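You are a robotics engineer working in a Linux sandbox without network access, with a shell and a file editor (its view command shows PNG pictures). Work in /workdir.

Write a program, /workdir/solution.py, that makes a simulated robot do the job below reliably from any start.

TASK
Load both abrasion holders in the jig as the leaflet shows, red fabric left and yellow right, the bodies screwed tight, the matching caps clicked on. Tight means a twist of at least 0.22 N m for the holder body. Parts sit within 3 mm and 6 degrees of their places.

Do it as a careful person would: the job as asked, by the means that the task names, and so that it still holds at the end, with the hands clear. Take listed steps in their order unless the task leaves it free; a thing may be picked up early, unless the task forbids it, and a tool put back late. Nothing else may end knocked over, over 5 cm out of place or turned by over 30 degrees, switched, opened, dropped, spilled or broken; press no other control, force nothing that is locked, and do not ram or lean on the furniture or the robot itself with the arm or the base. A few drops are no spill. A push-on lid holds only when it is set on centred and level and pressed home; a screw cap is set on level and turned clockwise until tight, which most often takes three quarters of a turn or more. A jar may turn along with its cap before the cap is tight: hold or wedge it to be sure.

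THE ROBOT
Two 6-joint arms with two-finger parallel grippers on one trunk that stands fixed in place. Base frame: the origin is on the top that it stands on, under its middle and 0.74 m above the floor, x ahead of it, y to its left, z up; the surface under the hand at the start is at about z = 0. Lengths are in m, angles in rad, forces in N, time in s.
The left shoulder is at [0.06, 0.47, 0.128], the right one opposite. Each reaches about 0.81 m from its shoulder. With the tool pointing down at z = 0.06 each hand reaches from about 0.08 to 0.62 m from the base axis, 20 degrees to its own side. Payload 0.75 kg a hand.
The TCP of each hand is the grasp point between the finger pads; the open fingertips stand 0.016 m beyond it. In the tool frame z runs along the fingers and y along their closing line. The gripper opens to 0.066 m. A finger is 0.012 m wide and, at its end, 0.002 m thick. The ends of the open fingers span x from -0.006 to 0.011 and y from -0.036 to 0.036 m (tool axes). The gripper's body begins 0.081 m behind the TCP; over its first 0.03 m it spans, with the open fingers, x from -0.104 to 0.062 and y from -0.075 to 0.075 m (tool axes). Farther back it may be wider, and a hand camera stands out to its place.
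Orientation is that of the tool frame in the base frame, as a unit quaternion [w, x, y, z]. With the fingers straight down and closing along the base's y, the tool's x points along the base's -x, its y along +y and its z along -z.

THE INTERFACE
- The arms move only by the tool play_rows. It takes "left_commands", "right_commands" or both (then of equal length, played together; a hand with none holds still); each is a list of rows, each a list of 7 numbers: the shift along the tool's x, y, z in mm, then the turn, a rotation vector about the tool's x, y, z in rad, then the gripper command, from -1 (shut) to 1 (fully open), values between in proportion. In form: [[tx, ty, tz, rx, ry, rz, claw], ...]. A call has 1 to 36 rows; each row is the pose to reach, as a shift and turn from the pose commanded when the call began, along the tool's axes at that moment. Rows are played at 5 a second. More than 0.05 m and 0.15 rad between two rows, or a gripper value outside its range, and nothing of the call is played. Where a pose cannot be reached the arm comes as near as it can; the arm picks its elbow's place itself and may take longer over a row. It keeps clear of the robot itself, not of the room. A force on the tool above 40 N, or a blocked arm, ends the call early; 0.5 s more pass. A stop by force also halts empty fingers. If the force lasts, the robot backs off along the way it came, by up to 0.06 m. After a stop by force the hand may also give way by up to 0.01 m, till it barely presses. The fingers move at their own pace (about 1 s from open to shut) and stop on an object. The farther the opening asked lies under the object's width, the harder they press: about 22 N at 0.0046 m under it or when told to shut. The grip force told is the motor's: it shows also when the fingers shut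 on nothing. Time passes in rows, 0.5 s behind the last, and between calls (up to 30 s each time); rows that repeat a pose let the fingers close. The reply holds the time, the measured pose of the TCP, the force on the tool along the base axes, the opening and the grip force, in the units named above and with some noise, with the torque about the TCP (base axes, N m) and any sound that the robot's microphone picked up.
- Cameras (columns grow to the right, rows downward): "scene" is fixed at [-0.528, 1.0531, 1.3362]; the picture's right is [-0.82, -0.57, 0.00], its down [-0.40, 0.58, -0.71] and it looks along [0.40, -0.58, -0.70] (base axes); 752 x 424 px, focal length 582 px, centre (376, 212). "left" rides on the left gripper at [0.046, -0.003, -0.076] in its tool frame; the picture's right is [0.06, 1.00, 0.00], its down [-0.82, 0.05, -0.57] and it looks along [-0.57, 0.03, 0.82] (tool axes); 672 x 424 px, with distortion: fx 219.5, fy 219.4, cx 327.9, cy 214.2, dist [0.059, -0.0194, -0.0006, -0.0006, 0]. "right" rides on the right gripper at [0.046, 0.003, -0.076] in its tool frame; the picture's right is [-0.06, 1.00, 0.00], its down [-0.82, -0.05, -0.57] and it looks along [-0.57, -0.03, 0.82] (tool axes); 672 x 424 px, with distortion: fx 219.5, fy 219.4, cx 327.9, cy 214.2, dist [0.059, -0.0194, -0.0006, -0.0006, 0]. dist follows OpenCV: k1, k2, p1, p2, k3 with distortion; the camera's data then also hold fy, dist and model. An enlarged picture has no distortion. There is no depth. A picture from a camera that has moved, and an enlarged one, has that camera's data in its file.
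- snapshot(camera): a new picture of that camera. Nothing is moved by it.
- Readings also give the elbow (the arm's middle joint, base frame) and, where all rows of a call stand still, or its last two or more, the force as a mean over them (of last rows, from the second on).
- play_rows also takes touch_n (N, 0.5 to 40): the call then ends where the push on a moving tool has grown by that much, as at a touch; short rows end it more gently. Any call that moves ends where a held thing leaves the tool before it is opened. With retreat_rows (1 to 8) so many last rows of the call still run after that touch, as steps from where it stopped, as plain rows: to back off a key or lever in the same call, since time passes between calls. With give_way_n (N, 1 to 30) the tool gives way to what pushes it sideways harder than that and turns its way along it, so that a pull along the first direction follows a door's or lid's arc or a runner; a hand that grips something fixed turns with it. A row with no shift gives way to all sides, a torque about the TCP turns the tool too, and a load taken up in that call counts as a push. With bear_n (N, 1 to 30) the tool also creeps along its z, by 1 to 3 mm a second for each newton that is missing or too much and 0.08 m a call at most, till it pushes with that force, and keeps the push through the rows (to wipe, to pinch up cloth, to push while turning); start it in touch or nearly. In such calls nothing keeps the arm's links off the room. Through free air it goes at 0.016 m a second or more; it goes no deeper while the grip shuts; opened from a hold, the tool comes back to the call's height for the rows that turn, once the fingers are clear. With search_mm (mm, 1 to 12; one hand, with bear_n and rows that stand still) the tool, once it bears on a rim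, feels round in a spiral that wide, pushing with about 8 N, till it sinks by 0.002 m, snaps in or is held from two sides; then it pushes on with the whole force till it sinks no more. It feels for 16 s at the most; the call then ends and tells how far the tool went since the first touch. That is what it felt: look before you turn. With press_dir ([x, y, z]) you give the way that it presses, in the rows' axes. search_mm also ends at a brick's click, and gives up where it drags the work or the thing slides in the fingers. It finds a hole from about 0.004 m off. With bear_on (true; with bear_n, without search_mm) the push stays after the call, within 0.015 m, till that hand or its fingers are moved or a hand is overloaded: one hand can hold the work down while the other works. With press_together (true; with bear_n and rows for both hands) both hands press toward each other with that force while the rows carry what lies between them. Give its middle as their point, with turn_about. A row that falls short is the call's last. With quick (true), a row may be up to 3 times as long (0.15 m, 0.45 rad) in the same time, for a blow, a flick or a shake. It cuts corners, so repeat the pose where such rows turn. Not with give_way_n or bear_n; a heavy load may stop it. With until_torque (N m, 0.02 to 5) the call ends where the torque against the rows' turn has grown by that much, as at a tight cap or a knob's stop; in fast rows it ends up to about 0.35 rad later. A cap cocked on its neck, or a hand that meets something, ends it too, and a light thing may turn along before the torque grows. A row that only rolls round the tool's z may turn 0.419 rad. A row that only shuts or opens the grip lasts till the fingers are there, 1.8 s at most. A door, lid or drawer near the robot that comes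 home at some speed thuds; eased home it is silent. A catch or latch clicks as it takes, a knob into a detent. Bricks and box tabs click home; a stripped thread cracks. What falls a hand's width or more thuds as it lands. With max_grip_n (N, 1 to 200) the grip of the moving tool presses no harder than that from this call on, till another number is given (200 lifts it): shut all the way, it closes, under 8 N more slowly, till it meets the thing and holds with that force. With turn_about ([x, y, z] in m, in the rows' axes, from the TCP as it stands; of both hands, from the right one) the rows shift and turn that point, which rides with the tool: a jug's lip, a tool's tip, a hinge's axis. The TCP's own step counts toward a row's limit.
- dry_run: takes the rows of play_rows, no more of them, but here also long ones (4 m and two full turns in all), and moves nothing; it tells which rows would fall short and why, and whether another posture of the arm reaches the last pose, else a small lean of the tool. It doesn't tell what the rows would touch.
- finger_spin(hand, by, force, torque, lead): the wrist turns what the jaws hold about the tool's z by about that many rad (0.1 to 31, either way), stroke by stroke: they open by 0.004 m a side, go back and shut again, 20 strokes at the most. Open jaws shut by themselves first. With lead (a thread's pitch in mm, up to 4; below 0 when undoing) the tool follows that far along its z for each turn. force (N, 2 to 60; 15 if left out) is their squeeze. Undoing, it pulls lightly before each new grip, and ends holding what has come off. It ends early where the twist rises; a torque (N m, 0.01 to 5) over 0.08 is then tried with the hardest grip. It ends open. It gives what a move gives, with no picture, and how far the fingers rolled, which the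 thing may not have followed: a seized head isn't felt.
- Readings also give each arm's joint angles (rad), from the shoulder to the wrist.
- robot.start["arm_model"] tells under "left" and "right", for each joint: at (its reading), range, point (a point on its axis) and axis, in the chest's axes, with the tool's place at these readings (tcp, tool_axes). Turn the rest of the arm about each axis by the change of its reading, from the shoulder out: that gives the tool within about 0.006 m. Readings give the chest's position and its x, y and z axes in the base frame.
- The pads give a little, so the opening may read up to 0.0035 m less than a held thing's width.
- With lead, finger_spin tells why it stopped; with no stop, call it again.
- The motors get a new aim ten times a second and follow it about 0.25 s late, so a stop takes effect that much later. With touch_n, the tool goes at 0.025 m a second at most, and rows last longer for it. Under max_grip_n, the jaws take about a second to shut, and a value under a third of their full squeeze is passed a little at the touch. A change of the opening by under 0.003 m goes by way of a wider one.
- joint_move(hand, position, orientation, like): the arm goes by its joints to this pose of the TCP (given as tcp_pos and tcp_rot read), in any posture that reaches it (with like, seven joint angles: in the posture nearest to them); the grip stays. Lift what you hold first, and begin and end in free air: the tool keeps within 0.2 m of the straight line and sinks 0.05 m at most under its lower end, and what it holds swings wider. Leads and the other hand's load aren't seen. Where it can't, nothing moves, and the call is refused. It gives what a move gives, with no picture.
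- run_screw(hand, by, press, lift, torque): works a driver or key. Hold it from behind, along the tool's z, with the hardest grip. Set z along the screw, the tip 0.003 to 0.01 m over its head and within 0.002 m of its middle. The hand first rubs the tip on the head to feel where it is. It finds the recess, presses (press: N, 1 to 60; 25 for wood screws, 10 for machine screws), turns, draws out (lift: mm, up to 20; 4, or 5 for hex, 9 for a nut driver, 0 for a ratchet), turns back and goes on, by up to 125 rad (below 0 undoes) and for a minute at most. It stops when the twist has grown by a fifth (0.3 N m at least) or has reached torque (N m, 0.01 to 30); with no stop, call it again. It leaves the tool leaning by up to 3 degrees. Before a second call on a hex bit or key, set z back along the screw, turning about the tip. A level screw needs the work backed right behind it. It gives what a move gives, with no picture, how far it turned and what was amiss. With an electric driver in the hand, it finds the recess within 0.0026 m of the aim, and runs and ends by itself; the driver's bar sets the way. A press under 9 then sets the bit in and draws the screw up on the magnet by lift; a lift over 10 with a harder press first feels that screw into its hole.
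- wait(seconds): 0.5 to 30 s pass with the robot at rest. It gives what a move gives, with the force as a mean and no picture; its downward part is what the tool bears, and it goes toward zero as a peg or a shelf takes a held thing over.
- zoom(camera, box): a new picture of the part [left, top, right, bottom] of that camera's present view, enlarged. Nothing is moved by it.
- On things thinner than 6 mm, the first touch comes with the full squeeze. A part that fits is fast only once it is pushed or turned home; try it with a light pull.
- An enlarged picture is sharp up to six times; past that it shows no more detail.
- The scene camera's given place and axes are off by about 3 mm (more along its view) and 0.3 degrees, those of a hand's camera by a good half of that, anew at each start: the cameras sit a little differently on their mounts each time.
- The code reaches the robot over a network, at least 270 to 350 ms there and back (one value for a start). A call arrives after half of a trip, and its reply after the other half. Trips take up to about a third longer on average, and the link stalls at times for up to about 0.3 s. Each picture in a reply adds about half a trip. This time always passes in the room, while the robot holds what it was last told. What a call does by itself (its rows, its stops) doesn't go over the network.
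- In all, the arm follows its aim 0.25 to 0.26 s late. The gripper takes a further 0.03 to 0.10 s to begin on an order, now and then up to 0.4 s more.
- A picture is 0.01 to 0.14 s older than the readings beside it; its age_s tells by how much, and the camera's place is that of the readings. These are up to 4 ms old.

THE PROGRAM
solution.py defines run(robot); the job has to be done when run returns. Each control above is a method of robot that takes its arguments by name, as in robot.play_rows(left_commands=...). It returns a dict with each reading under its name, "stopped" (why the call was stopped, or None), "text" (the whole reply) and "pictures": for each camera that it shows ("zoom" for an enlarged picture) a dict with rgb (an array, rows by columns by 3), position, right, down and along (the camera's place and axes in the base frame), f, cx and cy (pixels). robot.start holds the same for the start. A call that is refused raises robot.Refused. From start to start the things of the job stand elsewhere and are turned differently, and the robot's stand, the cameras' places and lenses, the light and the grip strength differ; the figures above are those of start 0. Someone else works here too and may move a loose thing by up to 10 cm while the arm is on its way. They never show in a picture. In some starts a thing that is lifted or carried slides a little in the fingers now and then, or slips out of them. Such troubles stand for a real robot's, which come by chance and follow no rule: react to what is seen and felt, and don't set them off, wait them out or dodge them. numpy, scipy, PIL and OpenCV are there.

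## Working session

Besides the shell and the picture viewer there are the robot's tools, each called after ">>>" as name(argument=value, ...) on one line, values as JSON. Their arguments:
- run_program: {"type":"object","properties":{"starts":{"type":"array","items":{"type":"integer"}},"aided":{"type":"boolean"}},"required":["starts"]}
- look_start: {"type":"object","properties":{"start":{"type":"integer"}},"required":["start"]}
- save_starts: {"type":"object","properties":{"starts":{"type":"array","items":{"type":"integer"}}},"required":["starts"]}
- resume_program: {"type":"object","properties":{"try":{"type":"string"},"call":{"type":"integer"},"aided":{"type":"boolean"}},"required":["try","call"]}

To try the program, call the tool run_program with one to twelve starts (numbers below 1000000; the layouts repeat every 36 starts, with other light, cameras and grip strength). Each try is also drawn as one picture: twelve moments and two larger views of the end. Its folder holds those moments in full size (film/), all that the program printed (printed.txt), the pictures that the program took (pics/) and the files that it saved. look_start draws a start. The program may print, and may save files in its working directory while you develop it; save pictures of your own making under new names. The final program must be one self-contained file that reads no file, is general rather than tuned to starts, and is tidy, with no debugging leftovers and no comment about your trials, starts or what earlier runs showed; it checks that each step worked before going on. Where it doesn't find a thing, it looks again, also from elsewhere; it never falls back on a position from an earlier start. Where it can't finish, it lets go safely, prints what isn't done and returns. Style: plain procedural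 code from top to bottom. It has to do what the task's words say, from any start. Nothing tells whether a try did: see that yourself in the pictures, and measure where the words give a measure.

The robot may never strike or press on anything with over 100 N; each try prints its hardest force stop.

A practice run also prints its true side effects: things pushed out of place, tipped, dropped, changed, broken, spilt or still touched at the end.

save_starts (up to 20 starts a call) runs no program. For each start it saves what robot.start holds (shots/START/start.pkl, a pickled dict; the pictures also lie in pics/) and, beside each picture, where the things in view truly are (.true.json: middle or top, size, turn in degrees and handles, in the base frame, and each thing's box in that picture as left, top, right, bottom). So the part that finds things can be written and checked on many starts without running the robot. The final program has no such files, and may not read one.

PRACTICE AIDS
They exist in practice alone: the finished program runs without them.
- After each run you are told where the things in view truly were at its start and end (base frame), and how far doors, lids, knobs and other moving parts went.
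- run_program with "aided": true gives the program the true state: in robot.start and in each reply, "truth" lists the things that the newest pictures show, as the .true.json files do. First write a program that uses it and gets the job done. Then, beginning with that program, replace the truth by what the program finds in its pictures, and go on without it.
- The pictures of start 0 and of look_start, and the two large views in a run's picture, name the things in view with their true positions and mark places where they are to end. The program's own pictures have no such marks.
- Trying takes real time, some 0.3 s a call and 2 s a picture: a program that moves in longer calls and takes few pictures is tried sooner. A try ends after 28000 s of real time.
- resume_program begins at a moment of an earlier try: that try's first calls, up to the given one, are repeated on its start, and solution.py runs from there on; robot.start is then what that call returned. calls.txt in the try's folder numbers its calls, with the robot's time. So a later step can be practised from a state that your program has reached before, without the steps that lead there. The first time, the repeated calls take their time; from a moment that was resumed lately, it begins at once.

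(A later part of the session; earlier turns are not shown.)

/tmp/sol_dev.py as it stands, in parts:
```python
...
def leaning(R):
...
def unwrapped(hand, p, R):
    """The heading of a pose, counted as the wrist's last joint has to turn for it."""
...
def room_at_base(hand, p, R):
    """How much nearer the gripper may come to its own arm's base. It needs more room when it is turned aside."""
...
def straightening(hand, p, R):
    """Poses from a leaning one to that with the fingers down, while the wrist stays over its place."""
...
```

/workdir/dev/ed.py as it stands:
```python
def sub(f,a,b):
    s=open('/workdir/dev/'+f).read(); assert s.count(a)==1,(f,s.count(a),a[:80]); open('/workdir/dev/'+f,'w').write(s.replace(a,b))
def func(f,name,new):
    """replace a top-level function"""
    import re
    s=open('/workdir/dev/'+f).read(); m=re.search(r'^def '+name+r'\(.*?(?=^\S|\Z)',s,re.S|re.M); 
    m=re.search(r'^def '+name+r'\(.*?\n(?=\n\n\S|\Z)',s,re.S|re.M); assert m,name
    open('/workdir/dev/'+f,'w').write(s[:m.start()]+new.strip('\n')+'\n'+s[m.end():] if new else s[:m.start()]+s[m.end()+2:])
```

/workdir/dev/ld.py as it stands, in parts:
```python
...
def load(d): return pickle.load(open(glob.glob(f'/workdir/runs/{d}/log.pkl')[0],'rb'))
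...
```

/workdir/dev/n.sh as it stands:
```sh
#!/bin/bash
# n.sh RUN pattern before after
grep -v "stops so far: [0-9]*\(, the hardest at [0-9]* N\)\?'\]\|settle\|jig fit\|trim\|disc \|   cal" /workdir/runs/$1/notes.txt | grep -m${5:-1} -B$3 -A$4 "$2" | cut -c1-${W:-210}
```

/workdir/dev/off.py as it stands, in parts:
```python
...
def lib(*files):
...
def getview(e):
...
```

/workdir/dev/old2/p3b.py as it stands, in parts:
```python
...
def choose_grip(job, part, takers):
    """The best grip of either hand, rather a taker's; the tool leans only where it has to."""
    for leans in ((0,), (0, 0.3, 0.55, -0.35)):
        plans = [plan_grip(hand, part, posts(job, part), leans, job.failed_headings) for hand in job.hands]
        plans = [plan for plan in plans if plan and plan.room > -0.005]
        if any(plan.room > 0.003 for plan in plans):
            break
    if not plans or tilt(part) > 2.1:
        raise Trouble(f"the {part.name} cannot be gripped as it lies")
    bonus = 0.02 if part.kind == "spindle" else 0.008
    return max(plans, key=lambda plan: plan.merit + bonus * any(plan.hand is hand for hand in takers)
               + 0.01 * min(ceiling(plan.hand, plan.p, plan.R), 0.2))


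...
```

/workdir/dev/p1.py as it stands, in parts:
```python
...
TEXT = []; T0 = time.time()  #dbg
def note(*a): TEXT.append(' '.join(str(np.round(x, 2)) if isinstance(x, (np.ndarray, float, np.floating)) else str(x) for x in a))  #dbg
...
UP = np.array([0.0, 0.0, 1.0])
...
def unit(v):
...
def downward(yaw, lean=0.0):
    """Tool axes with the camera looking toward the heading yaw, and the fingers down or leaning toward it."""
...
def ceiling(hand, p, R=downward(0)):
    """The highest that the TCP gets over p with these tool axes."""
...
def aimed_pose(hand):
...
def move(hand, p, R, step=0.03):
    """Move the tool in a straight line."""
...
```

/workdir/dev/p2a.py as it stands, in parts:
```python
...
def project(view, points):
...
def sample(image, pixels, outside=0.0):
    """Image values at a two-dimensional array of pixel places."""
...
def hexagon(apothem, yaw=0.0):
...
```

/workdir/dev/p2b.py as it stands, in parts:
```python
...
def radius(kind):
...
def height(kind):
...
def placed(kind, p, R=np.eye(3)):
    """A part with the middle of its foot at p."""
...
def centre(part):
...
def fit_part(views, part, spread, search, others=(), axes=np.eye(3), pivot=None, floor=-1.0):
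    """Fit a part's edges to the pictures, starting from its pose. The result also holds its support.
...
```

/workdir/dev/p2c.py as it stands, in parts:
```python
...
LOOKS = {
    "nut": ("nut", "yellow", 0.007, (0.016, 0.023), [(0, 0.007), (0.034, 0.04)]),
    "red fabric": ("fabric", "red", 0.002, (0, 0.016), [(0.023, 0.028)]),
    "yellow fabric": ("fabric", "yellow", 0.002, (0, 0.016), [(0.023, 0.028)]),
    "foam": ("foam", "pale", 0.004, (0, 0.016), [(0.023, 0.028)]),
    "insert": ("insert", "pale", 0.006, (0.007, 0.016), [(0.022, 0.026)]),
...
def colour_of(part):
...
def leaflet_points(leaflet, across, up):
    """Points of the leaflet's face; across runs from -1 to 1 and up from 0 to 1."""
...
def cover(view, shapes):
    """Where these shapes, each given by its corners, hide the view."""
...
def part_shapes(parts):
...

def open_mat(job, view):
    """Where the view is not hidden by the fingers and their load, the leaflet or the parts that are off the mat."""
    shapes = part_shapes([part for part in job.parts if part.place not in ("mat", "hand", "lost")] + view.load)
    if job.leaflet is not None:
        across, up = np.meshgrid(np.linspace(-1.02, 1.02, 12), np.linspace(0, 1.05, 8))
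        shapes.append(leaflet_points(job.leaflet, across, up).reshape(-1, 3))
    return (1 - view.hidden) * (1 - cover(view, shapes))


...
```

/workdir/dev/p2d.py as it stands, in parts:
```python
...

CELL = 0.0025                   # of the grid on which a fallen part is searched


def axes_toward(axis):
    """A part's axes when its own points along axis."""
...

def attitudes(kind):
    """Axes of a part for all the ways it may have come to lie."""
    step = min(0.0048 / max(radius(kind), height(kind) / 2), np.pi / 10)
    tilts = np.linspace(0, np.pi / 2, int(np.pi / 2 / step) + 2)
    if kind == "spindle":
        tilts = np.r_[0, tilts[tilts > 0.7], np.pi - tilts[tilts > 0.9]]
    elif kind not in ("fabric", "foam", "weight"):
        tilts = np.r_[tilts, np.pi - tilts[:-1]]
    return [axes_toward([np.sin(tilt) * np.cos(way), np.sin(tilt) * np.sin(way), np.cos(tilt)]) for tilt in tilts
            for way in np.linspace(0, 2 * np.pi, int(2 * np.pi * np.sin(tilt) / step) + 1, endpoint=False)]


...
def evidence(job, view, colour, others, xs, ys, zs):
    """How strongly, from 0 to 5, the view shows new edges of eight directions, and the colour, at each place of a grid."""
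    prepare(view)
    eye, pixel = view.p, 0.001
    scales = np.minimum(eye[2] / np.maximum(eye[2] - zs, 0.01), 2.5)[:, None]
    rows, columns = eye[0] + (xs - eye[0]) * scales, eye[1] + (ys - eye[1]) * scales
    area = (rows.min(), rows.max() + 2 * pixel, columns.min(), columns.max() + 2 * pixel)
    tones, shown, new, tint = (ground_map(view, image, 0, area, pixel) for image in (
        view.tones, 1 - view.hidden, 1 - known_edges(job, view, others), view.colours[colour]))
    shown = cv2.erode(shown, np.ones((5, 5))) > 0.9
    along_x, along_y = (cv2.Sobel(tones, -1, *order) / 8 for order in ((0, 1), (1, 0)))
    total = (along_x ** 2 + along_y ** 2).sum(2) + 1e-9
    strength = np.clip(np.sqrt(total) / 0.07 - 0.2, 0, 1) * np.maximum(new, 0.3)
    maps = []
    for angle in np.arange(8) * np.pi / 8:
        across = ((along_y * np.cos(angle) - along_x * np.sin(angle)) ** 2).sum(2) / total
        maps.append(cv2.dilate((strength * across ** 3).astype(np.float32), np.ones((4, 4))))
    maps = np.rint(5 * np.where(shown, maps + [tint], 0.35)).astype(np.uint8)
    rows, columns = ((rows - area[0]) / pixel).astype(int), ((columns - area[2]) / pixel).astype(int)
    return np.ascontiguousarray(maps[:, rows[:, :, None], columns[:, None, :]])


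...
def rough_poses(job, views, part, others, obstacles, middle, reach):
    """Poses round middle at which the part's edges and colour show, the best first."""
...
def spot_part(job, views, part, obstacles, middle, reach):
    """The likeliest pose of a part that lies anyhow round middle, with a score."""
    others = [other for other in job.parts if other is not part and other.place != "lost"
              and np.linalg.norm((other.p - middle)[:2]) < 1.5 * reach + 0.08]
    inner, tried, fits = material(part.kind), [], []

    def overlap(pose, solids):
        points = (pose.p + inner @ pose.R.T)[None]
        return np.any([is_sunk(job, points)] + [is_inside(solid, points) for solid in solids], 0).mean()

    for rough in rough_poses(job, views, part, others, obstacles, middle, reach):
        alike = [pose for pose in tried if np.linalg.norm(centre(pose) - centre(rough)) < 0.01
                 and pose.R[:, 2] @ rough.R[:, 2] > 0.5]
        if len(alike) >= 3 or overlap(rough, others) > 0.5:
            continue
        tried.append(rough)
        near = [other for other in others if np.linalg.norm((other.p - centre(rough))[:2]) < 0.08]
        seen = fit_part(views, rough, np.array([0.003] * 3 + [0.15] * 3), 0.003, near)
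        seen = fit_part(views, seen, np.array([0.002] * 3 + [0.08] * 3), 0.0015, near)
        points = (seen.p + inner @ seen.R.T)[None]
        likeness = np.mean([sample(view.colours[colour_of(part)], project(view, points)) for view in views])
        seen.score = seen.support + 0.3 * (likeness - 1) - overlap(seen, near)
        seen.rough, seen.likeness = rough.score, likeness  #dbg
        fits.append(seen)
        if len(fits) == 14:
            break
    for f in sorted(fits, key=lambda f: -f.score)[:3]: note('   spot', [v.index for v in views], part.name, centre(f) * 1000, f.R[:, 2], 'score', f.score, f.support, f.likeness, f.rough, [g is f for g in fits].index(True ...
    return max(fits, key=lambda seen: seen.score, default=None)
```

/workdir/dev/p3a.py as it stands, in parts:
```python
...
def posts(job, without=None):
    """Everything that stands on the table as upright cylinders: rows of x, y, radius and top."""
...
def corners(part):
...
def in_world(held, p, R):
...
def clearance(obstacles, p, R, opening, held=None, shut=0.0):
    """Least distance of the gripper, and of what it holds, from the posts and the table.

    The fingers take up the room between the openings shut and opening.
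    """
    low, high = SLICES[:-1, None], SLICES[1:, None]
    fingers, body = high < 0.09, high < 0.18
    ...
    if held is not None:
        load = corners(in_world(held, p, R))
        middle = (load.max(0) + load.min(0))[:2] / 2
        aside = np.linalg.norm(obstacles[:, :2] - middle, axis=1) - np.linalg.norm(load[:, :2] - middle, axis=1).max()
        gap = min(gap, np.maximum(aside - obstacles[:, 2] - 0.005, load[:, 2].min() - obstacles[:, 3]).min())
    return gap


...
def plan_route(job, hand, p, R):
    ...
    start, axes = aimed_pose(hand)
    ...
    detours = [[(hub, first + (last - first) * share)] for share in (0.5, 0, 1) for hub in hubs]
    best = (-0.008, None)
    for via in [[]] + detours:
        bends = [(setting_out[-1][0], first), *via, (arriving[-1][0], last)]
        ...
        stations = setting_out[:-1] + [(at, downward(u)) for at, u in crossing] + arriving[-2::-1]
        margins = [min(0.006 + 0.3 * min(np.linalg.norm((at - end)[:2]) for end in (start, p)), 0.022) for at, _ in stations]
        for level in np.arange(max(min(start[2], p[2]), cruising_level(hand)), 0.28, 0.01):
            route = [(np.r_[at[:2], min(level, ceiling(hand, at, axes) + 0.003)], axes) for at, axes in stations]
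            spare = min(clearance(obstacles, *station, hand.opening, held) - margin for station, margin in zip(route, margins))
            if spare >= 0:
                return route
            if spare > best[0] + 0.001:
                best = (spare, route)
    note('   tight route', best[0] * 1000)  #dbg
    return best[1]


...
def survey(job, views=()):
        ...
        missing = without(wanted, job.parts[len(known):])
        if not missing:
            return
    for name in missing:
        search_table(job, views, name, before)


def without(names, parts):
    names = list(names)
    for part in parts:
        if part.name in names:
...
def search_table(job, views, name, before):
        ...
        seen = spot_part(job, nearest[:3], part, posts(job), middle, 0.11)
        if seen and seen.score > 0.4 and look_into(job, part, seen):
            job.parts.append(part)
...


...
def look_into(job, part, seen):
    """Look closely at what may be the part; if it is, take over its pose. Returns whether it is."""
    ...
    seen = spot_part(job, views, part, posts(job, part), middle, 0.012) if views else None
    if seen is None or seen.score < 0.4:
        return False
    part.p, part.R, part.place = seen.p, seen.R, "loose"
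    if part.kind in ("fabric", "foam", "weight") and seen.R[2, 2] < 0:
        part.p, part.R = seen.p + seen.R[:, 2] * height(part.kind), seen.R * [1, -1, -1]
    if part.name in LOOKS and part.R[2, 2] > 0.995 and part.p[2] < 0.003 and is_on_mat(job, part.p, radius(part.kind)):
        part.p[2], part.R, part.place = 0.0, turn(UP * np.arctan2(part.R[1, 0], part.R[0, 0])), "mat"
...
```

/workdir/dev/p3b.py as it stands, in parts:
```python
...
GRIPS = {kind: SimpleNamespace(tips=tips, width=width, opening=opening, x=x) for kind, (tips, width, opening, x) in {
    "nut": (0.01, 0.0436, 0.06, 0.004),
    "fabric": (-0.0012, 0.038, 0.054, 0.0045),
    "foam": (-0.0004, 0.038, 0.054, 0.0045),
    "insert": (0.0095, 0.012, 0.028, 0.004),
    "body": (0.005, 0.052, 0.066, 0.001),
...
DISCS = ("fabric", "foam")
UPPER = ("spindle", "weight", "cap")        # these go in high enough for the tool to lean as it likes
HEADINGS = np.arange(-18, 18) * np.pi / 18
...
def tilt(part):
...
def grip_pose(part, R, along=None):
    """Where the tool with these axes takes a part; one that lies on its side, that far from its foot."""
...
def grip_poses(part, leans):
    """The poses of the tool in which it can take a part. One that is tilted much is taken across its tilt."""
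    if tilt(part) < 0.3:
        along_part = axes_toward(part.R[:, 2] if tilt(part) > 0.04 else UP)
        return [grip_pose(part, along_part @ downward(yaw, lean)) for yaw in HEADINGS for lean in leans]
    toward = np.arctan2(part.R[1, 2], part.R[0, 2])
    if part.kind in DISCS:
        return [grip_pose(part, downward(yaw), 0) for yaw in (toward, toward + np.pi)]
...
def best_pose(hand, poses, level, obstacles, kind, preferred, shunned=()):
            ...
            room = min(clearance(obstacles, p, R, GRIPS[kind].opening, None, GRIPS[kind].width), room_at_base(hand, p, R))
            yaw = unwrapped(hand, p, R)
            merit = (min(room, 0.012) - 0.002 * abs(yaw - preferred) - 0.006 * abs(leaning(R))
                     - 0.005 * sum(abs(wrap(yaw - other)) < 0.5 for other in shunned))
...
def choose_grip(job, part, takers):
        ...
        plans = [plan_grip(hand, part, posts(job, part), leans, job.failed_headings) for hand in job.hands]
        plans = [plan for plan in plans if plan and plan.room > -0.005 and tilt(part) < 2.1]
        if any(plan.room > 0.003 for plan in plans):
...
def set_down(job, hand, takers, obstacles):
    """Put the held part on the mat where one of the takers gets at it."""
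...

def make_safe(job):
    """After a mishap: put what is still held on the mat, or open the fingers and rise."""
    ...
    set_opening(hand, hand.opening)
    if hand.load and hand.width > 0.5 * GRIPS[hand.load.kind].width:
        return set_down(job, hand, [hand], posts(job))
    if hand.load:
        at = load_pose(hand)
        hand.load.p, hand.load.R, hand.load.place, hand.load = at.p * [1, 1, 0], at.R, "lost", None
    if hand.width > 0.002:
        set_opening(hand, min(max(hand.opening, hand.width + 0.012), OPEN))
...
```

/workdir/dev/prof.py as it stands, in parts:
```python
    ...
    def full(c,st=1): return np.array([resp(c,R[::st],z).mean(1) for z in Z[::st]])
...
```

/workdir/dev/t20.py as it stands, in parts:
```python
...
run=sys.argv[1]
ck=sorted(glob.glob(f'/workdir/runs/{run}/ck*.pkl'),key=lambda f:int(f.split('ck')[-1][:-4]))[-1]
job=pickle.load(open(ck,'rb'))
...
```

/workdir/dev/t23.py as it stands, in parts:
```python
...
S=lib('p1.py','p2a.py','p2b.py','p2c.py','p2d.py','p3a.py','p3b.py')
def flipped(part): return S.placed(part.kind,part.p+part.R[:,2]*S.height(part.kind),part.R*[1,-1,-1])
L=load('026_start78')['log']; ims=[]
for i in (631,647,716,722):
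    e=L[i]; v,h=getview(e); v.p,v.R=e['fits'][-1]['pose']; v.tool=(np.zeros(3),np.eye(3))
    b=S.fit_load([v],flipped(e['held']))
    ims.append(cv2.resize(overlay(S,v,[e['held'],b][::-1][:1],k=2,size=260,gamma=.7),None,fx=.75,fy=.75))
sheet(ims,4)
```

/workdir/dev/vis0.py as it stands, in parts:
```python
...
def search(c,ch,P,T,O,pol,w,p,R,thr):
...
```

```bash
cd /workdir/dev; cp -r /workdir/dev /tmp/dev_bak_0410 2>/dev/null; cat > /tmp/e.py <<'EOF'
from ed import *
func('p2c.py','open_mat','''def off_leaflet(job, view):
    """Where the view shows neither the fingers nor the leaflet, which has pictures of the parts."""
    if job.leaflet is None:
        return 1 - view.hidden
    across, up = np.meshgrid(np.linspace(-1.02, 1.02, 24), np.linspace(0, 1.05, 16))
    return (1 - view.hidden) * (1 - cover(view, [leaflet_points(job.leaflet, across, up).reshape(-1, 3)]))


def open_mat(job, view):
    """Where the view is not hidden by the fingers and their load, the leaflet or the parts that are off the mat."""
    shapes = part_shapes([part for part in job.parts if part.place not in ("mat", "hand", "lost")] + view.load)
    return off_leaflet(job, view) * (1 - cover(view, shapes))
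''')
sub('p2d.py','view.tones, 1 - view.hidden, 1 - known_edges','view.tones, off_leaflet(job, view), 1 - known_edges')
sub('p2d.py','''    for rough in rough_poses(job, views, part, others, obstacles, middle, reach):''','''    def backing(view, pose, near):
        pose = fit_part([view], pose, np.array([0.0012] * 3 + [0.01] * 3), 0.0015, near)
        pixels = project(view, (pose.p + inner @ pose.R.T)[None])
        return pose.support * (0.3 + 0.7 * sample(view.colours[colour_of(part)] * off_leaflet(job, view), pixels).mean())

    for rough in rough_poses(job, views, part, others, obstacles, middle, reach):''')
sub('p2d.py','''        points = (seen.p + inner @ seen.R.T)[None]
        likeness = np.mean([sample(view.colours[colour_of(part)], project(view, points)) for view in views])
        seen.score = seen.support + 0.3 * (likeness - 1) - overlap(seen, near)
        seen.rough, seen.likeness = rough.score, likeness  #dbg
''','''        # Each view is allowed a small error of its own, and one of three may be blocked.
        backings = sorted(backing(view, seen, near) for view in views)
        seen.score = 0.7 * np.mean(backings[-2:]) + 0.3 * backings[-1] * min(seen.support / 0.8, 1) - overlap(seen, near)
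        seen.rough, seen.likeness = rough.score, np.array(backings)  #dbg
''')
EOF
PYTHONPATH=. python /tmp/e.py; cat > t24.py <<'EOF'
"""finder benchmark: t24.py part nparts runs..."""
from off import *
import pickle,re,time
S=lib('p1.py','p2a.py','p2b.py','p2c.py','p2d.py','p3a.py','p3b.py')
k=0
for run in sys.argv[3:]:
    try: L=load(run)['log']
    except Exception as x: print(run,x); continue
    ck=sorted(glob.glob(f'/workdir/runs/{run}/ck*.pkl'))[0]; J=pickle.load(open(ck,'rb'))
    N=open(f'/workdir/runs/{run}/notes.txt').read().split('\n'); seen=set()
    for e in L:
        if e.get('kind')!='find' or not e['views']: continue
        key=(tuple((e['spot'][:2]/.03).round()),e['size'] is None)
        if key in seen: continue
        seen.add(key); k+=1
        if k%int(sys.argv[2])!=int(sys.argv[1]): continue
        idx=[i for i,l in enumerate(N) if l.startswith(f"   spot {e['views']}")]
        if not idx: continue
        name=re.search(r'\] ([a-z ]+) \[',N[idx[0]]).group(1); old=N[idx[0]].split(name)[1]
        tr=next((l[l.index('[('):] for l in N[idx[0]:idx[0]+14] if l.startswith('found') and '[(' in l),'')
        job=pickle.loads(e['job']); job.leaflet=J.leaflet
        c=[p for p in job.parts if p.name==name and p.place in('lost','loose')]
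        part=c[0] if c else S.placed(S.LOOKS[name][0] if name in S.LOOKS else name,np.zeros(3)); part.name=name
        V=[]
        for i in e['views']:
            v,h=getview(L[i]); 
            if L[i].get('fits'): v.p,v.R=L[i]['fits'][-1]['pose']
            V.append(v)
        t0=time.process_time(); S.TEXT.clear()
        f=S.spot_part(job,V,part,job.obstacles,e['spot'],0.012 if e['size'] else .12)
        o=re.findall(r'\[([^\]]*)\]',old)
        print(run[1:3]+'_'+run[9:],e['views'][0],'Z' if e['size'] else 'W',name[:9],'old',np.array(o[0].split(),float).round().astype(int),np.array(o[1].split(),float).round(1),old.split('score')[1].split()[0],'| new',*(((S.centre(f)*1000).round().astype(int),f.R[:,2].round(1),round(f.score,2),f.likeness.round(2)) if f else ()),tr[:70],flush=True)
EOF
R="023_start13 023_start15 023_start18 023_start19 023_start36 026_start72 026_start73 026_start74 026_start75 026_start77 026_start78 026_start79 026_start80"; (python t24.py 0 2 $R > /tmp/f0.txt 2>&1 &) ; timeout 560 python t24.py 1 2 $R > /tmp/f1.txt 2>&1; sleep 5; cat /tmp/f0.txt /tmp/f1.txt | sort -k1,1 -k2,2n | sed 's/  */ /g; s/\[ /[/g; s/ \]/]/g' | cut -c1-200
```

```text
23_13 58 W nut old [106 4 7] [0. 0. 1.] 0.74 | new [106 4 8] [0.3 -0.3 -0.9] 0.84 [0.54 0.92 0.95] [([0.115, 0.019, 0.007], 0)]
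23_13 66 Z nut old [106 5 7] [0. 0. 1.] 0.75 | new [106 5 7] [0. 0. 1.] 0.75 [0.64 0.83] [([0.115, 0.019, 0.007], 0)]
23_13 214 W foam old [222 120 16] [-0.3 0.1 0.9] 0.91 | new [222 120 17] [-0.3 0.2 0.9] 0.97 [0.43 0.91 1.] [([0.232, 0.134, 0.017], 22)]
23_13 222 Z foam old [223 120 16] [-0.3 0.2 0.9] 0.9 | new [223 120 16] [-0.3 0.2 0.9] 0.98 [0.87 0.98 0.98] [([0.232, 0.134, 0.017], 22)]
23_13 370 W body old [263 409 20] [0. 0. 1.] 0.75 | new [263 409 20] [0. 0. 1.] 0.76 [0.55 0.76 0.77] [([0.273, 0.423, 0.021], 0)]
23_13 378 Z body old [262 408 19] [0. 0. 1.] 0.75 | new [262 408 19] [0. 0. 1.] 0.83 [0.76 0.82 0.87] [([0.273, 0.423, 0.021], 0)]
23_13 618 W weight old [375 288 10] [-0.1 0.1 1.] 0.74 | new [375 288 10] [-0.1 0.1 1.] 0.78 [0.75 0.82 0.85] 
23_13 626 Z weight old [365 274 28] [0.1 -0.8 0.6] -0.17 | new [384 277 59] [-1. -0.1 0.3] 0.04 [0.02 0.04 0.07] 
23_15 188 W foam old [353 104 7] [-0.1 -0. 1.] 0.99 | new [353 104 7] [-0.1 -0. 1.] 1.0 [0.99 1. 1.] [([0.341, 0.099, 0.007], 0)]
23_15 196 Z foam old [354 105 6] [-0. 0. 1.] 0.76 | new [354 105 6] [-0. 0. 1.] 0.92 [0.84 0.93 0.94] [([0.341, 0.099, 0.007], 0)]
23_15 289 W insert old [216 -226 9] [-0. 0. 1.] 0.82 | new [216 -226 10] [-0. 0.1 1.] 0.86 [0.82 0.86 0.86] [([0.204, -0.231, 0.009], 0)]
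23_15 297 Z insert old [217 -226 10] [0. 0. 1.] 0.59 | new [217 -226 10] [0. 0. 1.] 0.59 [0.61 0.64 0.64] [([0.204, -0.231, 0.009], 0)]
23_15 488 W spindle old [416 38 8] [-0.1 1. 0.] 0.66 | new [416 38 8] [-0.1 1. 0.1] 0.55 [0.42 0.5 0.61] [([0.404, 0.032, 0.009], 85), ([0.362, -0.066, 0.051], 0)]
23_15 497 Z spindle old [417 36 6] [-0.1 1. 0.] 0.68 | new [417 36 6] [-0.1 1. 0.] 0.57 [0.52 0.61] [([0.404, 0.032, 0.009], 85), ([0.362, -0.066, 0.051], 0)]
23_15 506 W spindle old [417 36 7] [-0.1 1. 0.1] 0.61 | new [416 35 9] [0.1 -1. -0.1] 0.51 [0.51 0.57] [([0.404, 0.032, 0.009], 85), ([0.362, -0.066, 0.051], 0)]
23_18 56 W nut old [36 168 2] [0. -0.1 -1.] 0.77 | new [36 168 2] [0. -0.1 -1.] 0.86 [0.8 0.85 0.96] [([0.021, 0.15, 0.007], 0)]
23_18 64 Z nut old [36 169 6] [0. -0. 1.] 0.7 | new [36 169 6] [0. -0. 1.] 0.72 [0.74 0.74 0.75] [([0.021, 0.15, 0.007], 0)]
23_18 270 W insert old [276 -185 10] [0. -0. 1.] 0.72 | new [276 -185 10] [-0. -0. 1.] 0.74 [0.6 0.71 0.77] [([0.264, -0.199, 0.009], 0)]
23_18 278 Z insert old [276 -185 10] [0. 0. 1.] 0.61 | new [276 -185 10] [0. 0. 1.] 0.58 [0.61 0.62 0.63] [([0.264, -0.199, 0.009], 0)]
23_18 499 W spindle old [350 -25 14] [0.9 -0.4 -0.] 0.71 | new [350 -25 14] [0.9 -0.4 -0.] 0.7 [0.7 0.71 0.73] [([0.337, -0.04, 0.014], 89), ([0.362, -0.066, 0.051], 0)]
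23_18 507 Z spindle old [350 -25 12] [0.9 -0.4 0.] 0.5 | new [350 -25 12] [0.9 -0.4 0.] 0.56 [0.5 0.56 0.64] [([0.337, -0.04, 0.014], 89), ([0.362, -0.066, 0.051], 0)]
23_18 519 W spindle old [350 -26 14] [0.9 -0.4 0.] 0.71 | new [350 -26 14] [0.9 -0.4 0.] 0.69 [0.64 0.7 0.71] [([0.337, -0.04, 0.014], 89), ([0.362, -0.066, 0.051], 0)]
23_19 118 W red fabri old [198 51 6] [-0.3 0. 1.] 0.98 | new [198 51 7] [-0.3 0. 0.9] 0.98 [0.97 0.97 0.99] [([0.207, 0.059, 0.007], 20)]
23_19 126 Z red fabri old [198 51 7] [-0.3 0. 0.9] 0.93 | new [198 51 7] [-0.3 0. 0.9] 0.97 [0.87 0.97 0.98] [([0.207, 0.059, 0.007], 20)]
23_19 138 W red fabri old [198 51 6] [-0.3 0. 1.] 0.99 | new [198 51 6] [-0.3 0. 1.] 0.99 [0.98 0.99 0.99] [([0.207, 0.059, 0.007], 20)]
23_36 56 W nut old [260 151 6] [-0. -0.3 -1.] 0.73 | new [260 151 6] [-0. -0.3 -1.] 0.72 [0.57 0.71 0.73] [([0.263, 0.153, 0.007], 0)]
23_36 64 Z nut old [260 152 6] [0. 0. 1.] 0.73 | new [260 152 6] [0. 0. 1.] 0.71 [0.73 0.73 0.73] [([0.263, 0.153, 0.007], 0)]
23_36 176 W yellow fa old [222 -23 11] [-0.1 -0.2 1.] 0.99 | new [222 -23 11] [-0.1 -0.2 1.] 1.0 [0.99 0.99 1.] [([0.262, 0.01, 0.012], 0), ([0.225, -0.022, 0.012], 8)]
23_36 184 Z yellow fa old [222 -23 11] [-0.1 -0.1 1.] 0.96 | new [222 -23 11] [-0.1 -0.1 1.] 0.98 [0.94 0.97 0.99] [([0.262, 0.01, 0.012], 0), ([0.225, -0.022, 0.012], 8)]
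23_36 429 W body old [109 -203 21] [-0. -0. 1.] 0.75 | new [109 -203 21] [-0. -0. 1.] 0.78 [0.71 0.79 0.79] [([0.113, -0.202, 0.021], 0)]
23_36 437 Z body old [110 -203 21] [0. 0. 1.] 0.71 | new [110 -203 21] [0. 0. 1.] 0.8 [0.79 0.82 0.83] [([0.113, -0.202, 0.021], 0)]
23_36 540 W red cap old [166 -15 9] [0. 0. 1.] 0.92 | new [166 -15 9] [0. 0. 1.] 0.93 [0.91 0.92 0.93] [([0.169, -0.014, 0.008], 0)]
23_36 548 Z red cap old [166 -15 9] [0. 0. 1.] 0.88 | new [166 -15 9] [0. 0. 1.] 0.9 [0.86 0.88 0.91] [([0.169, -0.014, 0.008], 0)]
26_72 439 W red cap old [163 -16 10] [0. 0. 1.] 0.91 | new [163 -16 10] [0. 0. 1.] 0.92 [0.9 0.92 0.92] [([0.167, -0.012, 0.008], 0)]
26_72 447 Z red cap old [164 -16 8] [0. 0. 1.] 0.85 | new [164 -16 8] [0. 0. 1.] 0.88 [0.86 0.86 0.88] [([0.167, -0.012, 0.008], 0)]
26_72 492 W spindle old [215 -132 22] [-0.6 -0.7 -0.4] 0.6 | new [215 -132 22] [-0.6 -0.7 -0.4] 0.55 [0.46 0.56 0.57] [([0.262, 0.01, 0.084], 0), ([0.218, -0.128, 0.023], 114)]
26_72 500 Z spindle old [214 -133 22] [-0.6 -0.7 -0.4] 0.53 | new [214 -133 22] [-0.6 -0.7 -0.4] 0.55 [0.43 0.58 0.6] [([0.262, 0.01, 0.084], 0), ([0.218, -0.128, 0.023], 114)]
26_72 526 W spindle old [117 -159 8] [1. -0. 0.] 0.6 | new [117 -159 9] [1. -0. 0.] 0.64 [0.54 0.65 0.69] 
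26_72 534 Z spindle old [118 -161 8] [1. -0. 0.] 0.39 | new [116 -161 11] [1. -0. 0.] 0.35 [0.29 0.41 0.42] 
26_72 654 Z spindle old [453 -18 32] [0.3 0.8 -0.5] 0.29 | new [444 -14 97] [-0.8 0.1 0.6] 0.08 [0.08 0.11] 
26_72 661 Z spindle old [567 -4 53] [-0.5 -0.5 0.7] 0.49 | new [556 -30 35] [-0.2 0.7 0.7] 0.09 [0.11] 
26_72 667 W spindle old [522 51 44] [0.3 0.8 -0.6] 0.78 | new [604 -123 38] [-0.7 -0.2 0.7] 0.39 [0.45] 
26_72 672 Z spindle old [530 44 61] [-0.7 -0.6 0.4] 0.41 | new [511 44 34] [0.2 -0.7 0.7] 0.06 [0.05 0.09] 
26_72 681 W spindle old [536 -51 14] [0.1 -1. -0.2] 0.75 | new [423 11 28] [-0.9 0.2 -0.4] 0.2 [0.2] 
26_72 686 Z spindle old [529 -61 84] [-0.3 0.9 -0.4] 0.27 | new [541 -55 14] [-0.9 0.4 -0.2] 0.1 [0.06 0.19] 
26_72 736 Z spindle old [508 6 68] [-0.5 0.5 0.7] 0.59 | new [487 17 30] [-0.8 0.4 -0.4] 0.1 [0.11] 
26_72 742 W spindle old [524 -30 34] [-0.2 0.8 0.5] 0.74 | new [389 -24 32] [0.6 -0.6 -0.6] 0.27 [0.27] 
26_72 747 Z spindle old [539 -21 68] [0.7 -0.3 0.6] 0.5 | new [517 -37 29] [0.8 0.1 0.6] 0.1 [0.12] 
26_72 753 W spindle old [536 40 22] [-0.1 -1. 0.1] 0.77 | new [546 -127 40] [0.8 -0.1 0.6] 0.39 [0.45] 
26_72 758 Z spindle old [532 30 93] [0.6 -0.6 -0.6] 0.49 | new [530 30 35] [0.2 -0.8 0.6] 0.06 [0.08] 
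26_73 428 W red cap old [264 170 11] [-0.9 -0. -0.5] 0.37 | new [264 170 11] [-0.9 -0. -0.5] 0.12 [0. 0. 0.2] 
26_73 436 Z red cap old [265 175 10] [0. -1. 0.3] 0.22 | new [265 175 10] [0. -1. 0.3] 0.18 [0.06 0.19 0.2] 
26_73 476 W spindle old [353 43 16] [-0.4 -0.9 -0.3] 0.59 | new [353 43 16] [-0.4 -0.9 -0.3] 0.59 [0.5 0.6 0.62] [([0.343, 0.04, 0.019], 108), ([0.362, 0.034, 0.051], 0)]
26_73 484 Z spindle old [352 43 15] [-0.4 -0.8 -0.3] 0.48 | new [352 43 15] [-0.4 -0.9 -0.3] 0.53 [0.37 0.54 0.6] [([0.343, 0.04, 0.019], 108), ([0.362, 0.034, 0.051], 0)]
26_74 54 W nut old [362 217 1] [0. 0. -1.] 0.77 | new [362 216 2] [0. -0. -1.] 0.78 [0.71 0.8 0.86] [([0.35, 0.219, 0.007], 0)]
26_74 62 Z nut old [362 217 6] [-0. 0. 1.] 0.75 | new [362 217 6] [-0. 0. 1.] 0.77 [0.78 0.79 0.79] [([0.35, 0.219, 0.007], 0)]
26_74 461 W spindle old [232 -7 22] [-0.6 0.7 -0.4] 0.62 | new [232 -7 22] [-0.6 0.7 -0.4] 0.66 [0.49 0.66 0.72] [([0.219, -0.004, 0.023], 114), ([0.362, -0.116, 0.051], 0)]
26_74 469 Z spindle old [231 -6 22] [-0.6 0.7 -0.4] 0.5 | new [231 -6 22] [-0.6 0.7 -0.4] 0.49 [0.48 0.49 0.57] [([0.219, -0.004, 0.023], 114), ([0.362, -0.116, 0.051], 0)]
26_75 548 W red cap old [140 -347 9] [0. 0. 1.] 0.9 | new [140 -347 9] [0. 0. 1.] 0.9 [0.87 0.88 0.91] [([0.14, -0.326, 0.008], 0)]
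26_75 556 Z red cap old [140 -348 9] [0. 0. 1.] 0.84 | new [140 -348 9] [0. 0. 1.] 0.9 [0.83 0.88 0.9] [([0.14, -0.326, 0.008], 0)]
26_77 455 W spindle old [406 -31 38] [-0.6 -0.3 0.7] 0.34 | new [406 -31 38] [-0.6 -0.3 0.7] 0.39 [0.21 0.32 0.54] 
26_77 463 Z spindle old [392 -19 42] [-0.3 -0.6 0.7] 0.12 | new [397 -17 43] [-0.3 -0.7 0.6] 0.19 [0.1 0.15 0.31] 
26_77 613 W yellow ca old [168 -84 10] [-0.1 -0.1 1.] 0.85 | new [168 -84 10] [-0.1 -0.1 1.] 0.9 [0.78 0.9 0.91] [([0.263, 0.01, 0.128], 0), ([0.152, -0.099, 0.008], 0)]
26_77 621 Z yellow ca old [167 -85 9] [-0. 0. 1.] 0.6 | new [167 -85 8] [-0. 0. 1.] 0.62 [0.41 0.57 0.68] [([0.263, 0.01, 0.128], 0), ([0.152, -0.099, 0.008], 0)]
26_78 447 W spindle old [360 -8 24] [-0.3 -0.9 0.3] 0.69 | new [360 -8 24] [-0.3 -0.9 0.3] 0.72 [0.62 0.67 0.79] [([0.262, 0.11, 0.084], 0), ([0.362, -0.017, 0.026], 69)]
26_78 456 Z spindle old [360 -7 25] [-0.3 -0.9 0.4] 0.48 | new [360 -7 25] [-0.3 -0.9 0.4] 0.55 [0.44 0.53 0.65] [([0.262, 0.11, 0.084], 0), ([0.362, -0.017, 0.026], 69)]
26_78 489 Z spindle old [131 -101 7] [1. 0. 0.] 0.42 | new [131 -101 8] [1. 0. 0.] 0.43 [0.43 0.46 0.5] [([0.132, -0.109, 0.009], 85)]
26_78 594 Z red cap old [359 92 15] [-0.1 0.6 0.8] 0.12 | new [356 96 19] [0.8 -0.5 -0.1] 0.13 [0.11 0.13 0.17] 
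26_79 87 Z nut old [272 -92 11] [-0. -0.2 1.] 0.7 | new [272 -92 11] [-0. -0.2 1.] 0.7 [0.65 0.68 0.74] [([0.264, -0.107, 0.012], 10)]
26_79 557 Z red cap old [152 17 8] [-0.9 -0.3 0.] 0.52 | new [152 17 8] [-0.9 -0.3 0.] 0.81 [0.08 0.86 0.87] [([0.144, 0.002, 0.009], 86)]
```

```bash
cd /workdir/dev; cat > /tmp/e.py <<'EOF'
from ed import *
sub('p2d.py','np.array([0.0012] * 3 + [0.01] * 3), 0.0015, near)','np.array([0.002] * 3 + [0.01] * 3), 0.003, near)')
sub('p2d.py','''def attitudes(kind):''','''def flipped(part):
    return placed(part.kind, part.p + part.R[:, 2] * height(part.kind), part.R * [1, -1, -1])


def is_wrong_way_round(views, cap):
    """Whether the end of a cap that shows best is dark with the hole when it should be plain, or the reverse."""
    facing, view = max(((unit(view.p - centre(cap)) @ cap.R[:, 2], view) for view in views), key=lambda pair: abs(pair[0]))
    cap = fit_part([view], cap, np.array([0.002] * 3 + [0.02] * 3), 0.003)
    rings = np.array([np.c_[hexagon(r), np.full(6, height("cap") * (facing > 0))] for r in (0.006, 0.002)])
    rim, middle = np.median(sample(view.tones[..., 1], project(view, cap.p + rings @ cap.R.T)), axis=1)
    note('   cap end', view.index, facing, rim, middle)  #dbg
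    return abs(facing) > 0.3 and (middle < rim - 0.15) == (facing > 0)


def attitudes(kind):''')
sub('p3a.py','''        load = corners(in_world(held, p, R))
        middle = (load.max(0) + load.min(0))[:2] / 2
        aside = np.linalg.norm(obstacles[:, :2] - middle, axis=1) - np.linalg.norm(load[:, :2] - middle, axis=1).max()
        gap = min(gap, np.maximum(aside - obstacles[:, 2] - 0.005, load[:, 2].min() - obstacles[:, 3]).min())
''','''        load, r, length = in_world(held, p, R), radius(held.kind), height(held.kind)
        slant = np.hypot(*load.R[:2, 2])
        axis = load.p + load.R[:, 2] * np.linspace(0, length, 2 + int(length * slant / 0.01))[:, None]
        aside = np.linalg.norm(obstacles[:, None, :2] - axis[:, :2], axis=2) - obstacles[:, 2:3] - r - 0.005
        gap = min(gap, np.maximum(aside, axis[:, 2] - r * slant - obstacles[:, 3:]).min())
''')
sub('p3a.py','''    best = (-0.008, None)
''','''    summit = np.r_[start[:2], np.clip(ceiling(hand, start, axes), start[2], 0.27)]
    at_start, best = min(clearance(obstacles, summit, axes, hand.opening, held), 0.006), (-0.015, None)
''')
sub('p3a.py','''        margins = [min(0.006 + 0.3 * min(np.linalg.norm((at - end)[:2]) for end in (start, p)), 0.022) for at, _ in stations]
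''','''        # The margin grows with the distance from either end; it may be given up only where it is wide.
        margins = np.array([min(at_start + 0.3 * np.linalg.norm((at - start)[:2]),
                                0.006 + 0.3 * np.linalg.norm((at - p)[:2]), 0.022) for at, _ in stations])
''')
sub('p3a.py','''            spare = min(clearance(obstacles, *station, hand.opening, held) - margin for station, margin in zip(route, margins))
            if spare >= 0:
                return route
            if spare > best[0] + 0.001:
                best = (spare, route)
''','''            gaps = np.array([clearance(obstacles, *station, hand.opening, held) for station in route])
            spare = (gaps - margins).min()
            if spare >= 0:
                return route
            if spare > best[0] + 0.001 and gaps.min() > min(at_start, 0) - 0.003:
                best = (spare, route)
''')
sub('p3a.py','''        if not missing:
            return
    for name in missing:
''','''        if not missing:
            break
    for part in job.parts[len(known):]:
        moves = [np.linalg.norm(old.p - part.p) for old in before if old.name == part.name and old.place != "lost"]
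        fell = any(old.name == part.name and old.place == "lost" for old in before)
        if part.place == "mat" and fell and min(moves, default=1.0) > 0.01:
            look_into(job, part, part)
    for name in missing:
''')
sub('p3a.py','''    if seen is None or seen.score < 0.4:
        return False
    part.p, part.R, part.place = seen.p, seen.R, "loose"
    if part.kind in ("fabric", "foam", "weight") and seen.R[2, 2] < 0:
        part.p, part.R = seen.p + seen.R[:, 2] * height(part.kind), seen.R * [1, -1, -1]
''','''    if seen is None or seen.score < 0.3:
        return False
    if is_wrong_way_round(views, seen) if part.kind == "cap" else part.kind in TWO_SIDED and seen.R[2, 2] < 0:
        seen = flipped(seen)
    part.p, part.R, part.place = seen.p, seen.R, "loose"
''')
sub('p2d.py','''    elif kind not in ("fabric", "foam", "weight"):''','''    elif kind not in TWO_SIDED:''')
sub('p2d.py','''CELL = 0.0025                   # of the grid on which a fallen part is searched
''','''CELL = 0.0025                   # of the grid on which a fallen part is searched
TWO_SIDED = ("fabric", "foam", "weight")    # these are the same either way up
''')
sub('p3b.py','''    toward = np.arctan2(part.R[1, 2], part.R[0, 2])
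    if part.kind in DISCS:''','''    if tilt(part) > 2.8 and part.kind in UPPER:
        return [grip_pose(flipped(part), downward(yaw, lean)) for yaw in HEADINGS for lean in leans if abs(lean) > 0.55]
    toward = np.arctan2(part.R[1, 2], part.R[0, 2])
    if part.kind in DISCS:''')
sub('p3b.py','''    """The poses of the tool in which it can take a part. One that is tilted much is taken across its tilt."""''',
'''    """The poses of the tool in which it can take a part.

    One that is tilted much is taken across its tilt; one that stands on its head, so that it can be laid on its side.
    """''')
sub('p3b.py','''if plan and plan.room > -0.005 and tilt(part) < 2.1]''','''if plan and plan.room > -0.005]''')
sub('p3b.py','''    if hand.load and hand.width > 0.5 * GRIPS[hand.load.kind].width:
        return set_down(job, hand, [hand], posts(job))
''','''    if hand.load and hand.width > 0.5 * GRIPS[hand.load.kind].width:
        try:
            return set_down(job, hand, [hand], posts(job))
        except Trouble:
            sink(job, hand)
''')
sub('p3b.py','''def make_safe(job):''','''def sink(job, hand):
    """Lower the hand where it is, until it or what it holds is about to touch."""
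    (p, R), obstacles = aimed_pose(hand), posts(job)
    while hand.load and min(clearance(obstacles, p, R, hand.opening, hand.held),
                            corners(in_world(hand.held, p, R))[:, 2].min()) > 0.003:
        p = p - UP * 0.002
    move(hand, p, R, 0.008)


def make_safe(job):''')
EOF
PYTHONPATH=. python /tmp/e.py; sed -i 's/if seen and seen.score > 0.4 and look_into/if seen and seen.score > 0.35 and look_into/' p3a.py; python t20.py 026_start73 "[372,83.7,28.5]" "[-0.43,-0.86,-0.29]" "[292.5,262.5]" 0;python t20.py 026_start74 "[256.3,-38.7,42.2]" "[-0.55,0.72,-0.42]" "[192.5,75]" -3.14
cat > t25.py <<'EOF'
from off import *
S=lib('p1.py','p2a.py','p2b.py','p2c.py','p2d.py','p3a.py','p3b.py')
for run,ids,c,a in (('026_start79',(557,560,563),(152,17,8),(-.94,-.34,0.05)),('026_start79',(577,580,583),(152,17,8),(-.94,-.34,0.05)),('026_start77',(621,624,627),(167.5,-85,8),(0,0,1)),('026_start72',(447,450,453),(163.5,-16.4,8),(0,0,1))):
    L=load(run)['log']; V=[]
    for i in ids:
        v,h=getview(L[i]); v.p,v.R=L[i]['fits'][-1]['pose']; V.append(v)
    R=S.axes_toward(S.unit(np.array(a,float))); cap=S.placed('cap',np.array(c)/1000-R[:,2]*.008,R)
    print(run,S.is_wrong_way_round(V,cap),S.is_wrong_way_round(V,S.flipped(cap)),S.TEXT[-2:])
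EOF
python t25.py
```

```text
[0.34035258 0.01671596 0.06345563] -2.0418303352389913 -0.331613008335803
[ 0.06906927 -0.00225624  0.02686077] [-0.99925464  0.00122719 -0.03858302] 0.08574329858831634
0.06 0.12355832247800155 -0.003145290318262185 0.008493093270823366
0.1 0.12355832247800155 0.0008547096817378133 0.012493093270823364
0.15 0.12355832247800155 0.022416128821294318 0.03894836145000219
0.2 0.12355832247800155 0.06649973706501172 0.0889483614500022
0.27 0.12355832247800155 0.13649973706501173 0.1515604363245192
[ 0.49606977 -0.01235784  0.105     ] [0.271 0.064 0.   ]
[0.31645425 0.26469967 0.03306499] -0.03859263001289426
True ['   tight route -12.88']
[0.21408931 0.01929174 0.06008508] -0.925035679334496 0.017051960889770918
[-0.07194742 -0.00128001 -0.01288201] [ 0.91428114 -0.00323478  0.40506731] 0.0781806451873251
0.06 0.29678553724742773 0.004831809216827 0.03209933036890823
0.1 0.29678553724742773 0.031906348050072246 0.05580733961363686
0.15 0.29678553724742773 0.06467239982773254 0.07709434800033926
0.2 0.29678553724742773 0.07747196200482975 0.07747196200482975
0.27 0.29678553724742773 0.07747196200482975 0.07747196200482975
[ 0.47490717 -0.06095321  0.015     ] [ 0.274 -0.092  0.   ]
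[0.21850874 0.07361229 0.02493194] -0.35
False ['   tight route -15.0']
026_start79 True False ['   cap end -1 -0.59 5.24 5.19', '   cap end -1 0.59 5.21 5.18']
026_start79 True False ['   cap end -1 -0.62 5.6 5.6', '   cap end -1 0.62 5.6 5.6']
026_start77 False True ['   cap end -1 0.95 5.59 5.59', '   cap end -1 -0.95 5.59 5.59']
026_start72 False True ['   cap end -1 0.92 4.89 4.9', '   cap end -1 -0.92 4.89 4.9']
```

```bash
cd /workdir/dev; cat > /tmp/e.py <<'EOF'
from ed import *
func('p2d.py','is_wrong_way_round','''def is_wrong_way_round(views, cap):
    """Whether the end of a cap that shows best is dark with the hole when it should be plain, or the reverse."""
    verdicts = [(0.25, False)]
    for view in views:
        seen = fit_part([view], cap, np.array([0.002] * 3 + [0.02] * 3), 0.003)
        facing = unit(view.p - centre(seen)) @ seen.R[:, 2]
        rings = np.array([np.c_[hexagon(r), np.full(6, height("cap") * (facing > 0))] for r in (0.006, 0.002)])
        pixels = project(view, seen.p + rings @ seen.R.T)
        rim, middle = np.median(sample(view.tones[..., 1], pixels), axis=1)
        coloured = sample(np.maximum(view.colours["red"], view.colours["yellow"]), pixels)[0].mean()
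        verdicts.append((abs(facing) * coloured, (middle < rim - 0.15) == (facing > 0)))
        note('   cap end', view.index, facing, coloured, rim, middle)  #dbg
    return max(verdicts)[1]
''')
sub('p3b.py','''            yaw = unwrapped(hand, p, R)
            merit =''','''            if abs(leaning(R)) > 0.1:
                at, axes = straightening(hand, p, R)[-1]
                at = np.r_[at[:2], min(ceiling(hand, at), 0.25)]
                room = min(room, clearance(obstacles, at, axes, GRIPS[kind].opening) - 0.01, room_at_base(hand, at, axes))
            yaw = unwrapped(hand, p, R)
            merit =''')
EOF
PYTHONPATH=. python /tmp/e.py; python t25.py | cut -c1-150; python t19.py 2>&1 | tail -32 | cut -c1-140
```

```text
026_start79 False True ['   cap end -1 0.04 0.68 4.64 4.61', '   cap end -1 -0.36 1.0 4.47 4.49']
026_start79 False True ['   cap end -1 0.03 0.7 4.63 4.65', '   cap end -1 -0.36 1.0 4.44 4.46']
026_start77 False True ['   cap end -1 -0.93 0.05 5.6 5.6', '   cap end -1 -0.95 0.59 5.59 5.59']
026_start72 False True ['   cap end -1 -0.91 1.0 4.89 4.9', '   cap end -1 -0.91 1.0 4.94 4.95']
023_start15 None
   1 left fabric -0.87 0.45 43 [ 1.25  0.38  1.76 -0.33  0.59  0.57]
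   1 left spindle -1.17 1.57 20 [ 1.18  0.39  2.33 -0.06 -1.16  0.01]
   1 right fabric -0.87 0.45 43 [ 1.29  0.86  0.88 -0.29  1.64  2.18]
   -1 left fabric 0.0 0.45 26 [ 1.39  0.93  0.77 -0.51  1.36  1.46]
   -1 right fabric 0.87 0.45 41 [ 1.12  0.16  2.1  -0.2   0.44  0.46]
   -1 right spindle 1.09 1.57 45 [ 1.07  0.27  2.62  0.07 -1.34 -0.03]
023_start18 ('left', np.float64(-0.41), np.float64(0.3), np.float64(0.9), array([340., -21.,  24.]))
   1 left fabric -0.87 0.45 43 [ 1.23  0.38  1.76 -0.33  0.6   0.58]
   1 left spindle -1.17 1.57 45 [ 1.17  0.39  2.32 -0.05 -1.14  0.03]
   1 right fabric -0.87 0.45 43 [ 1.29  0.88  0.85 -0.32  1.7   2.22]
   -1 left fabric 0.0 0.45 26 [ 1.38  0.93  0.77 -0.5   1.38  1.48]
   -1 right fabric 0.87 0.45 31 [ 1.1   0.17  2.07 -0.19  0.5   0.47]
   -1 right spindle 1.07 1.57 20 [ 1.05  0.28  2.59  0.05 -1.27  0.03]
023_start19 ('left', np.float64(0.0), np.float64(-0.0), np.float64(-5.0), array([203.,  51.,  17.]))
   1 left fabric -0.87 0.45 41 [ 1.08  0.11  2.16 -0.17  0.44  0.46]
   1 left spindle -1.06 1.57 16 [ 1.03  0.25  2.67  0.06 -1.34  0.04]
   1 right fabric 0.17 0.45 30 [ 1.37  0.93  0.75 -0.44  1.31  1.32]
   1 right spindle 1.23 1.57 19 [ 1.24  0.59  1.88 -0.01 -0.89  0.04]
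   -1 left fabric 0.87 0.45 38 [ 1.28  0.78  1.04 -0.3   1.59  2.25]
   -1 left spindle -1.15 1.57 19 [ 1.13  0.37  2.35  0.06 -1.14  0.04]
   -1 right fabric 0.87 0.45 38 [ 1.23  0.43  1.67 -0.27  0.63  0.58]
   -1 right spindle 1.17 1.57 4 [ 1.17  0.42  2.26 -0.01 -1.1   0.04]
```

```bash
cd /workdir/runs; for s in 72 73 74 75 77 78 79 80; do f=026_start$s/notes.txt; echo "-- $s: tight $(grep -h 'tight route' $f | awk '{print $3}' | uniq | head -8 | tr '\n' ' ') | lined $(grep -h 'lined up' $f | awk '{printf $3}') | went $(grep -c 'went since' $f) | insp $(grep -h 'inspect' $f | awk '{print $(NF-6>3?4:4)}' | tr '\n' ' ')"; grep -h "   stroke" $f | grep '\[0\.[0-9]' | cut -c1-150 | head -4; done; W=200 ../dev/n.sh 026_start79 'no free way' 6 3 1
```

```text
-- 72: tight  | lined 32111112111 | went 1 | insp 0.75 0.68 0.65 0.71 0.77 0.66 0.79 
-- 73: tight -8.0  | lined 3212111221 | went 0 | insp 0.75 0.76 0.59 0.73 0.77 0.65 
-- 74: tight -8.0  | lined 1211313132 | went 0 | insp 0.64 0.76 0.7 0.69 0.76 0.66 
-- 75: tight  | lined 2111111111111111 | went 0 | insp 0.73 0.72 0.71 0.71 0.75 0.67 0.77 0.78 0.82 0.84 cap cap 
   stroke 19.24 0.48 [0.04 0.24 0.32 0.36 0.41 0.42 0.44 0.48] [-0.22  0.01 -2.29]
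-- 77: tight  | lined 2112221111111122 | went 0 | insp 0.64 0.76 0.68 0.73 0.76 0.64 0.75 0.77 0.82 0.79 cap cap 
-- 78: tight -1.62 -8.0  | lined 1221131111111111122112112111 | went 22 | insp 0.78 0.76 0.76 0.72 0.78 0.68 0.81 0.77 0.84 0.84 
   stroke 19.21 0.5 [0.02 0.06 0.05 0.17 0.25 0.33 0.29 0.37 0.37 0.41 0.41 0.5 ] [ 0.04 -0.83 -1.33]
-- 79: tight -1.14 -8.0 -3.93 -3.72  | lined 21131111111121 | went 0 | insp 0.73 0.75 0.71 0.74 0.76 0.66 0.77 0.77 0.81 0.8 
-- 80: tight  | lined 1112111111111121 | went 0 | insp 0.77 0.68 0.71 0.7 0.77 0.67 0.76 0.8 0.79 0.8 cap cap 
pick right red cap [ 362.54 -379.11   -0.07] yaw 0.35 -0.0 room 30.93 t 1357.9
   seen 533 red cap 0.8 [1.13 0.94 2.44] [0. 0. 1.]
   lower [-0.09 -0.12  1.54]
   gripped red cap 16.3 33.0 [-0.25 -0.1   1.26]
set down right red cap [ 92.5 100.    0. ] yaw 1.22 room 9.0 t 1378.5
   tight route -8.0
!! trouble the right arm finds no free way
set down right red cap [105.   87.5   0. ] yaw 1.22 room 9.72 t 1407.9
   tight route -3.93
   reply 542 1435.2 ['heard: thud']
```

```bash
cd /workdir/dev; python build.py && python undefined.py ../solution.py | grep -v "unused local"
```

```text
2395 lines
undefined part in top
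unused ['OFFSET', 'T0', 'copy', 'os', 'run']
```

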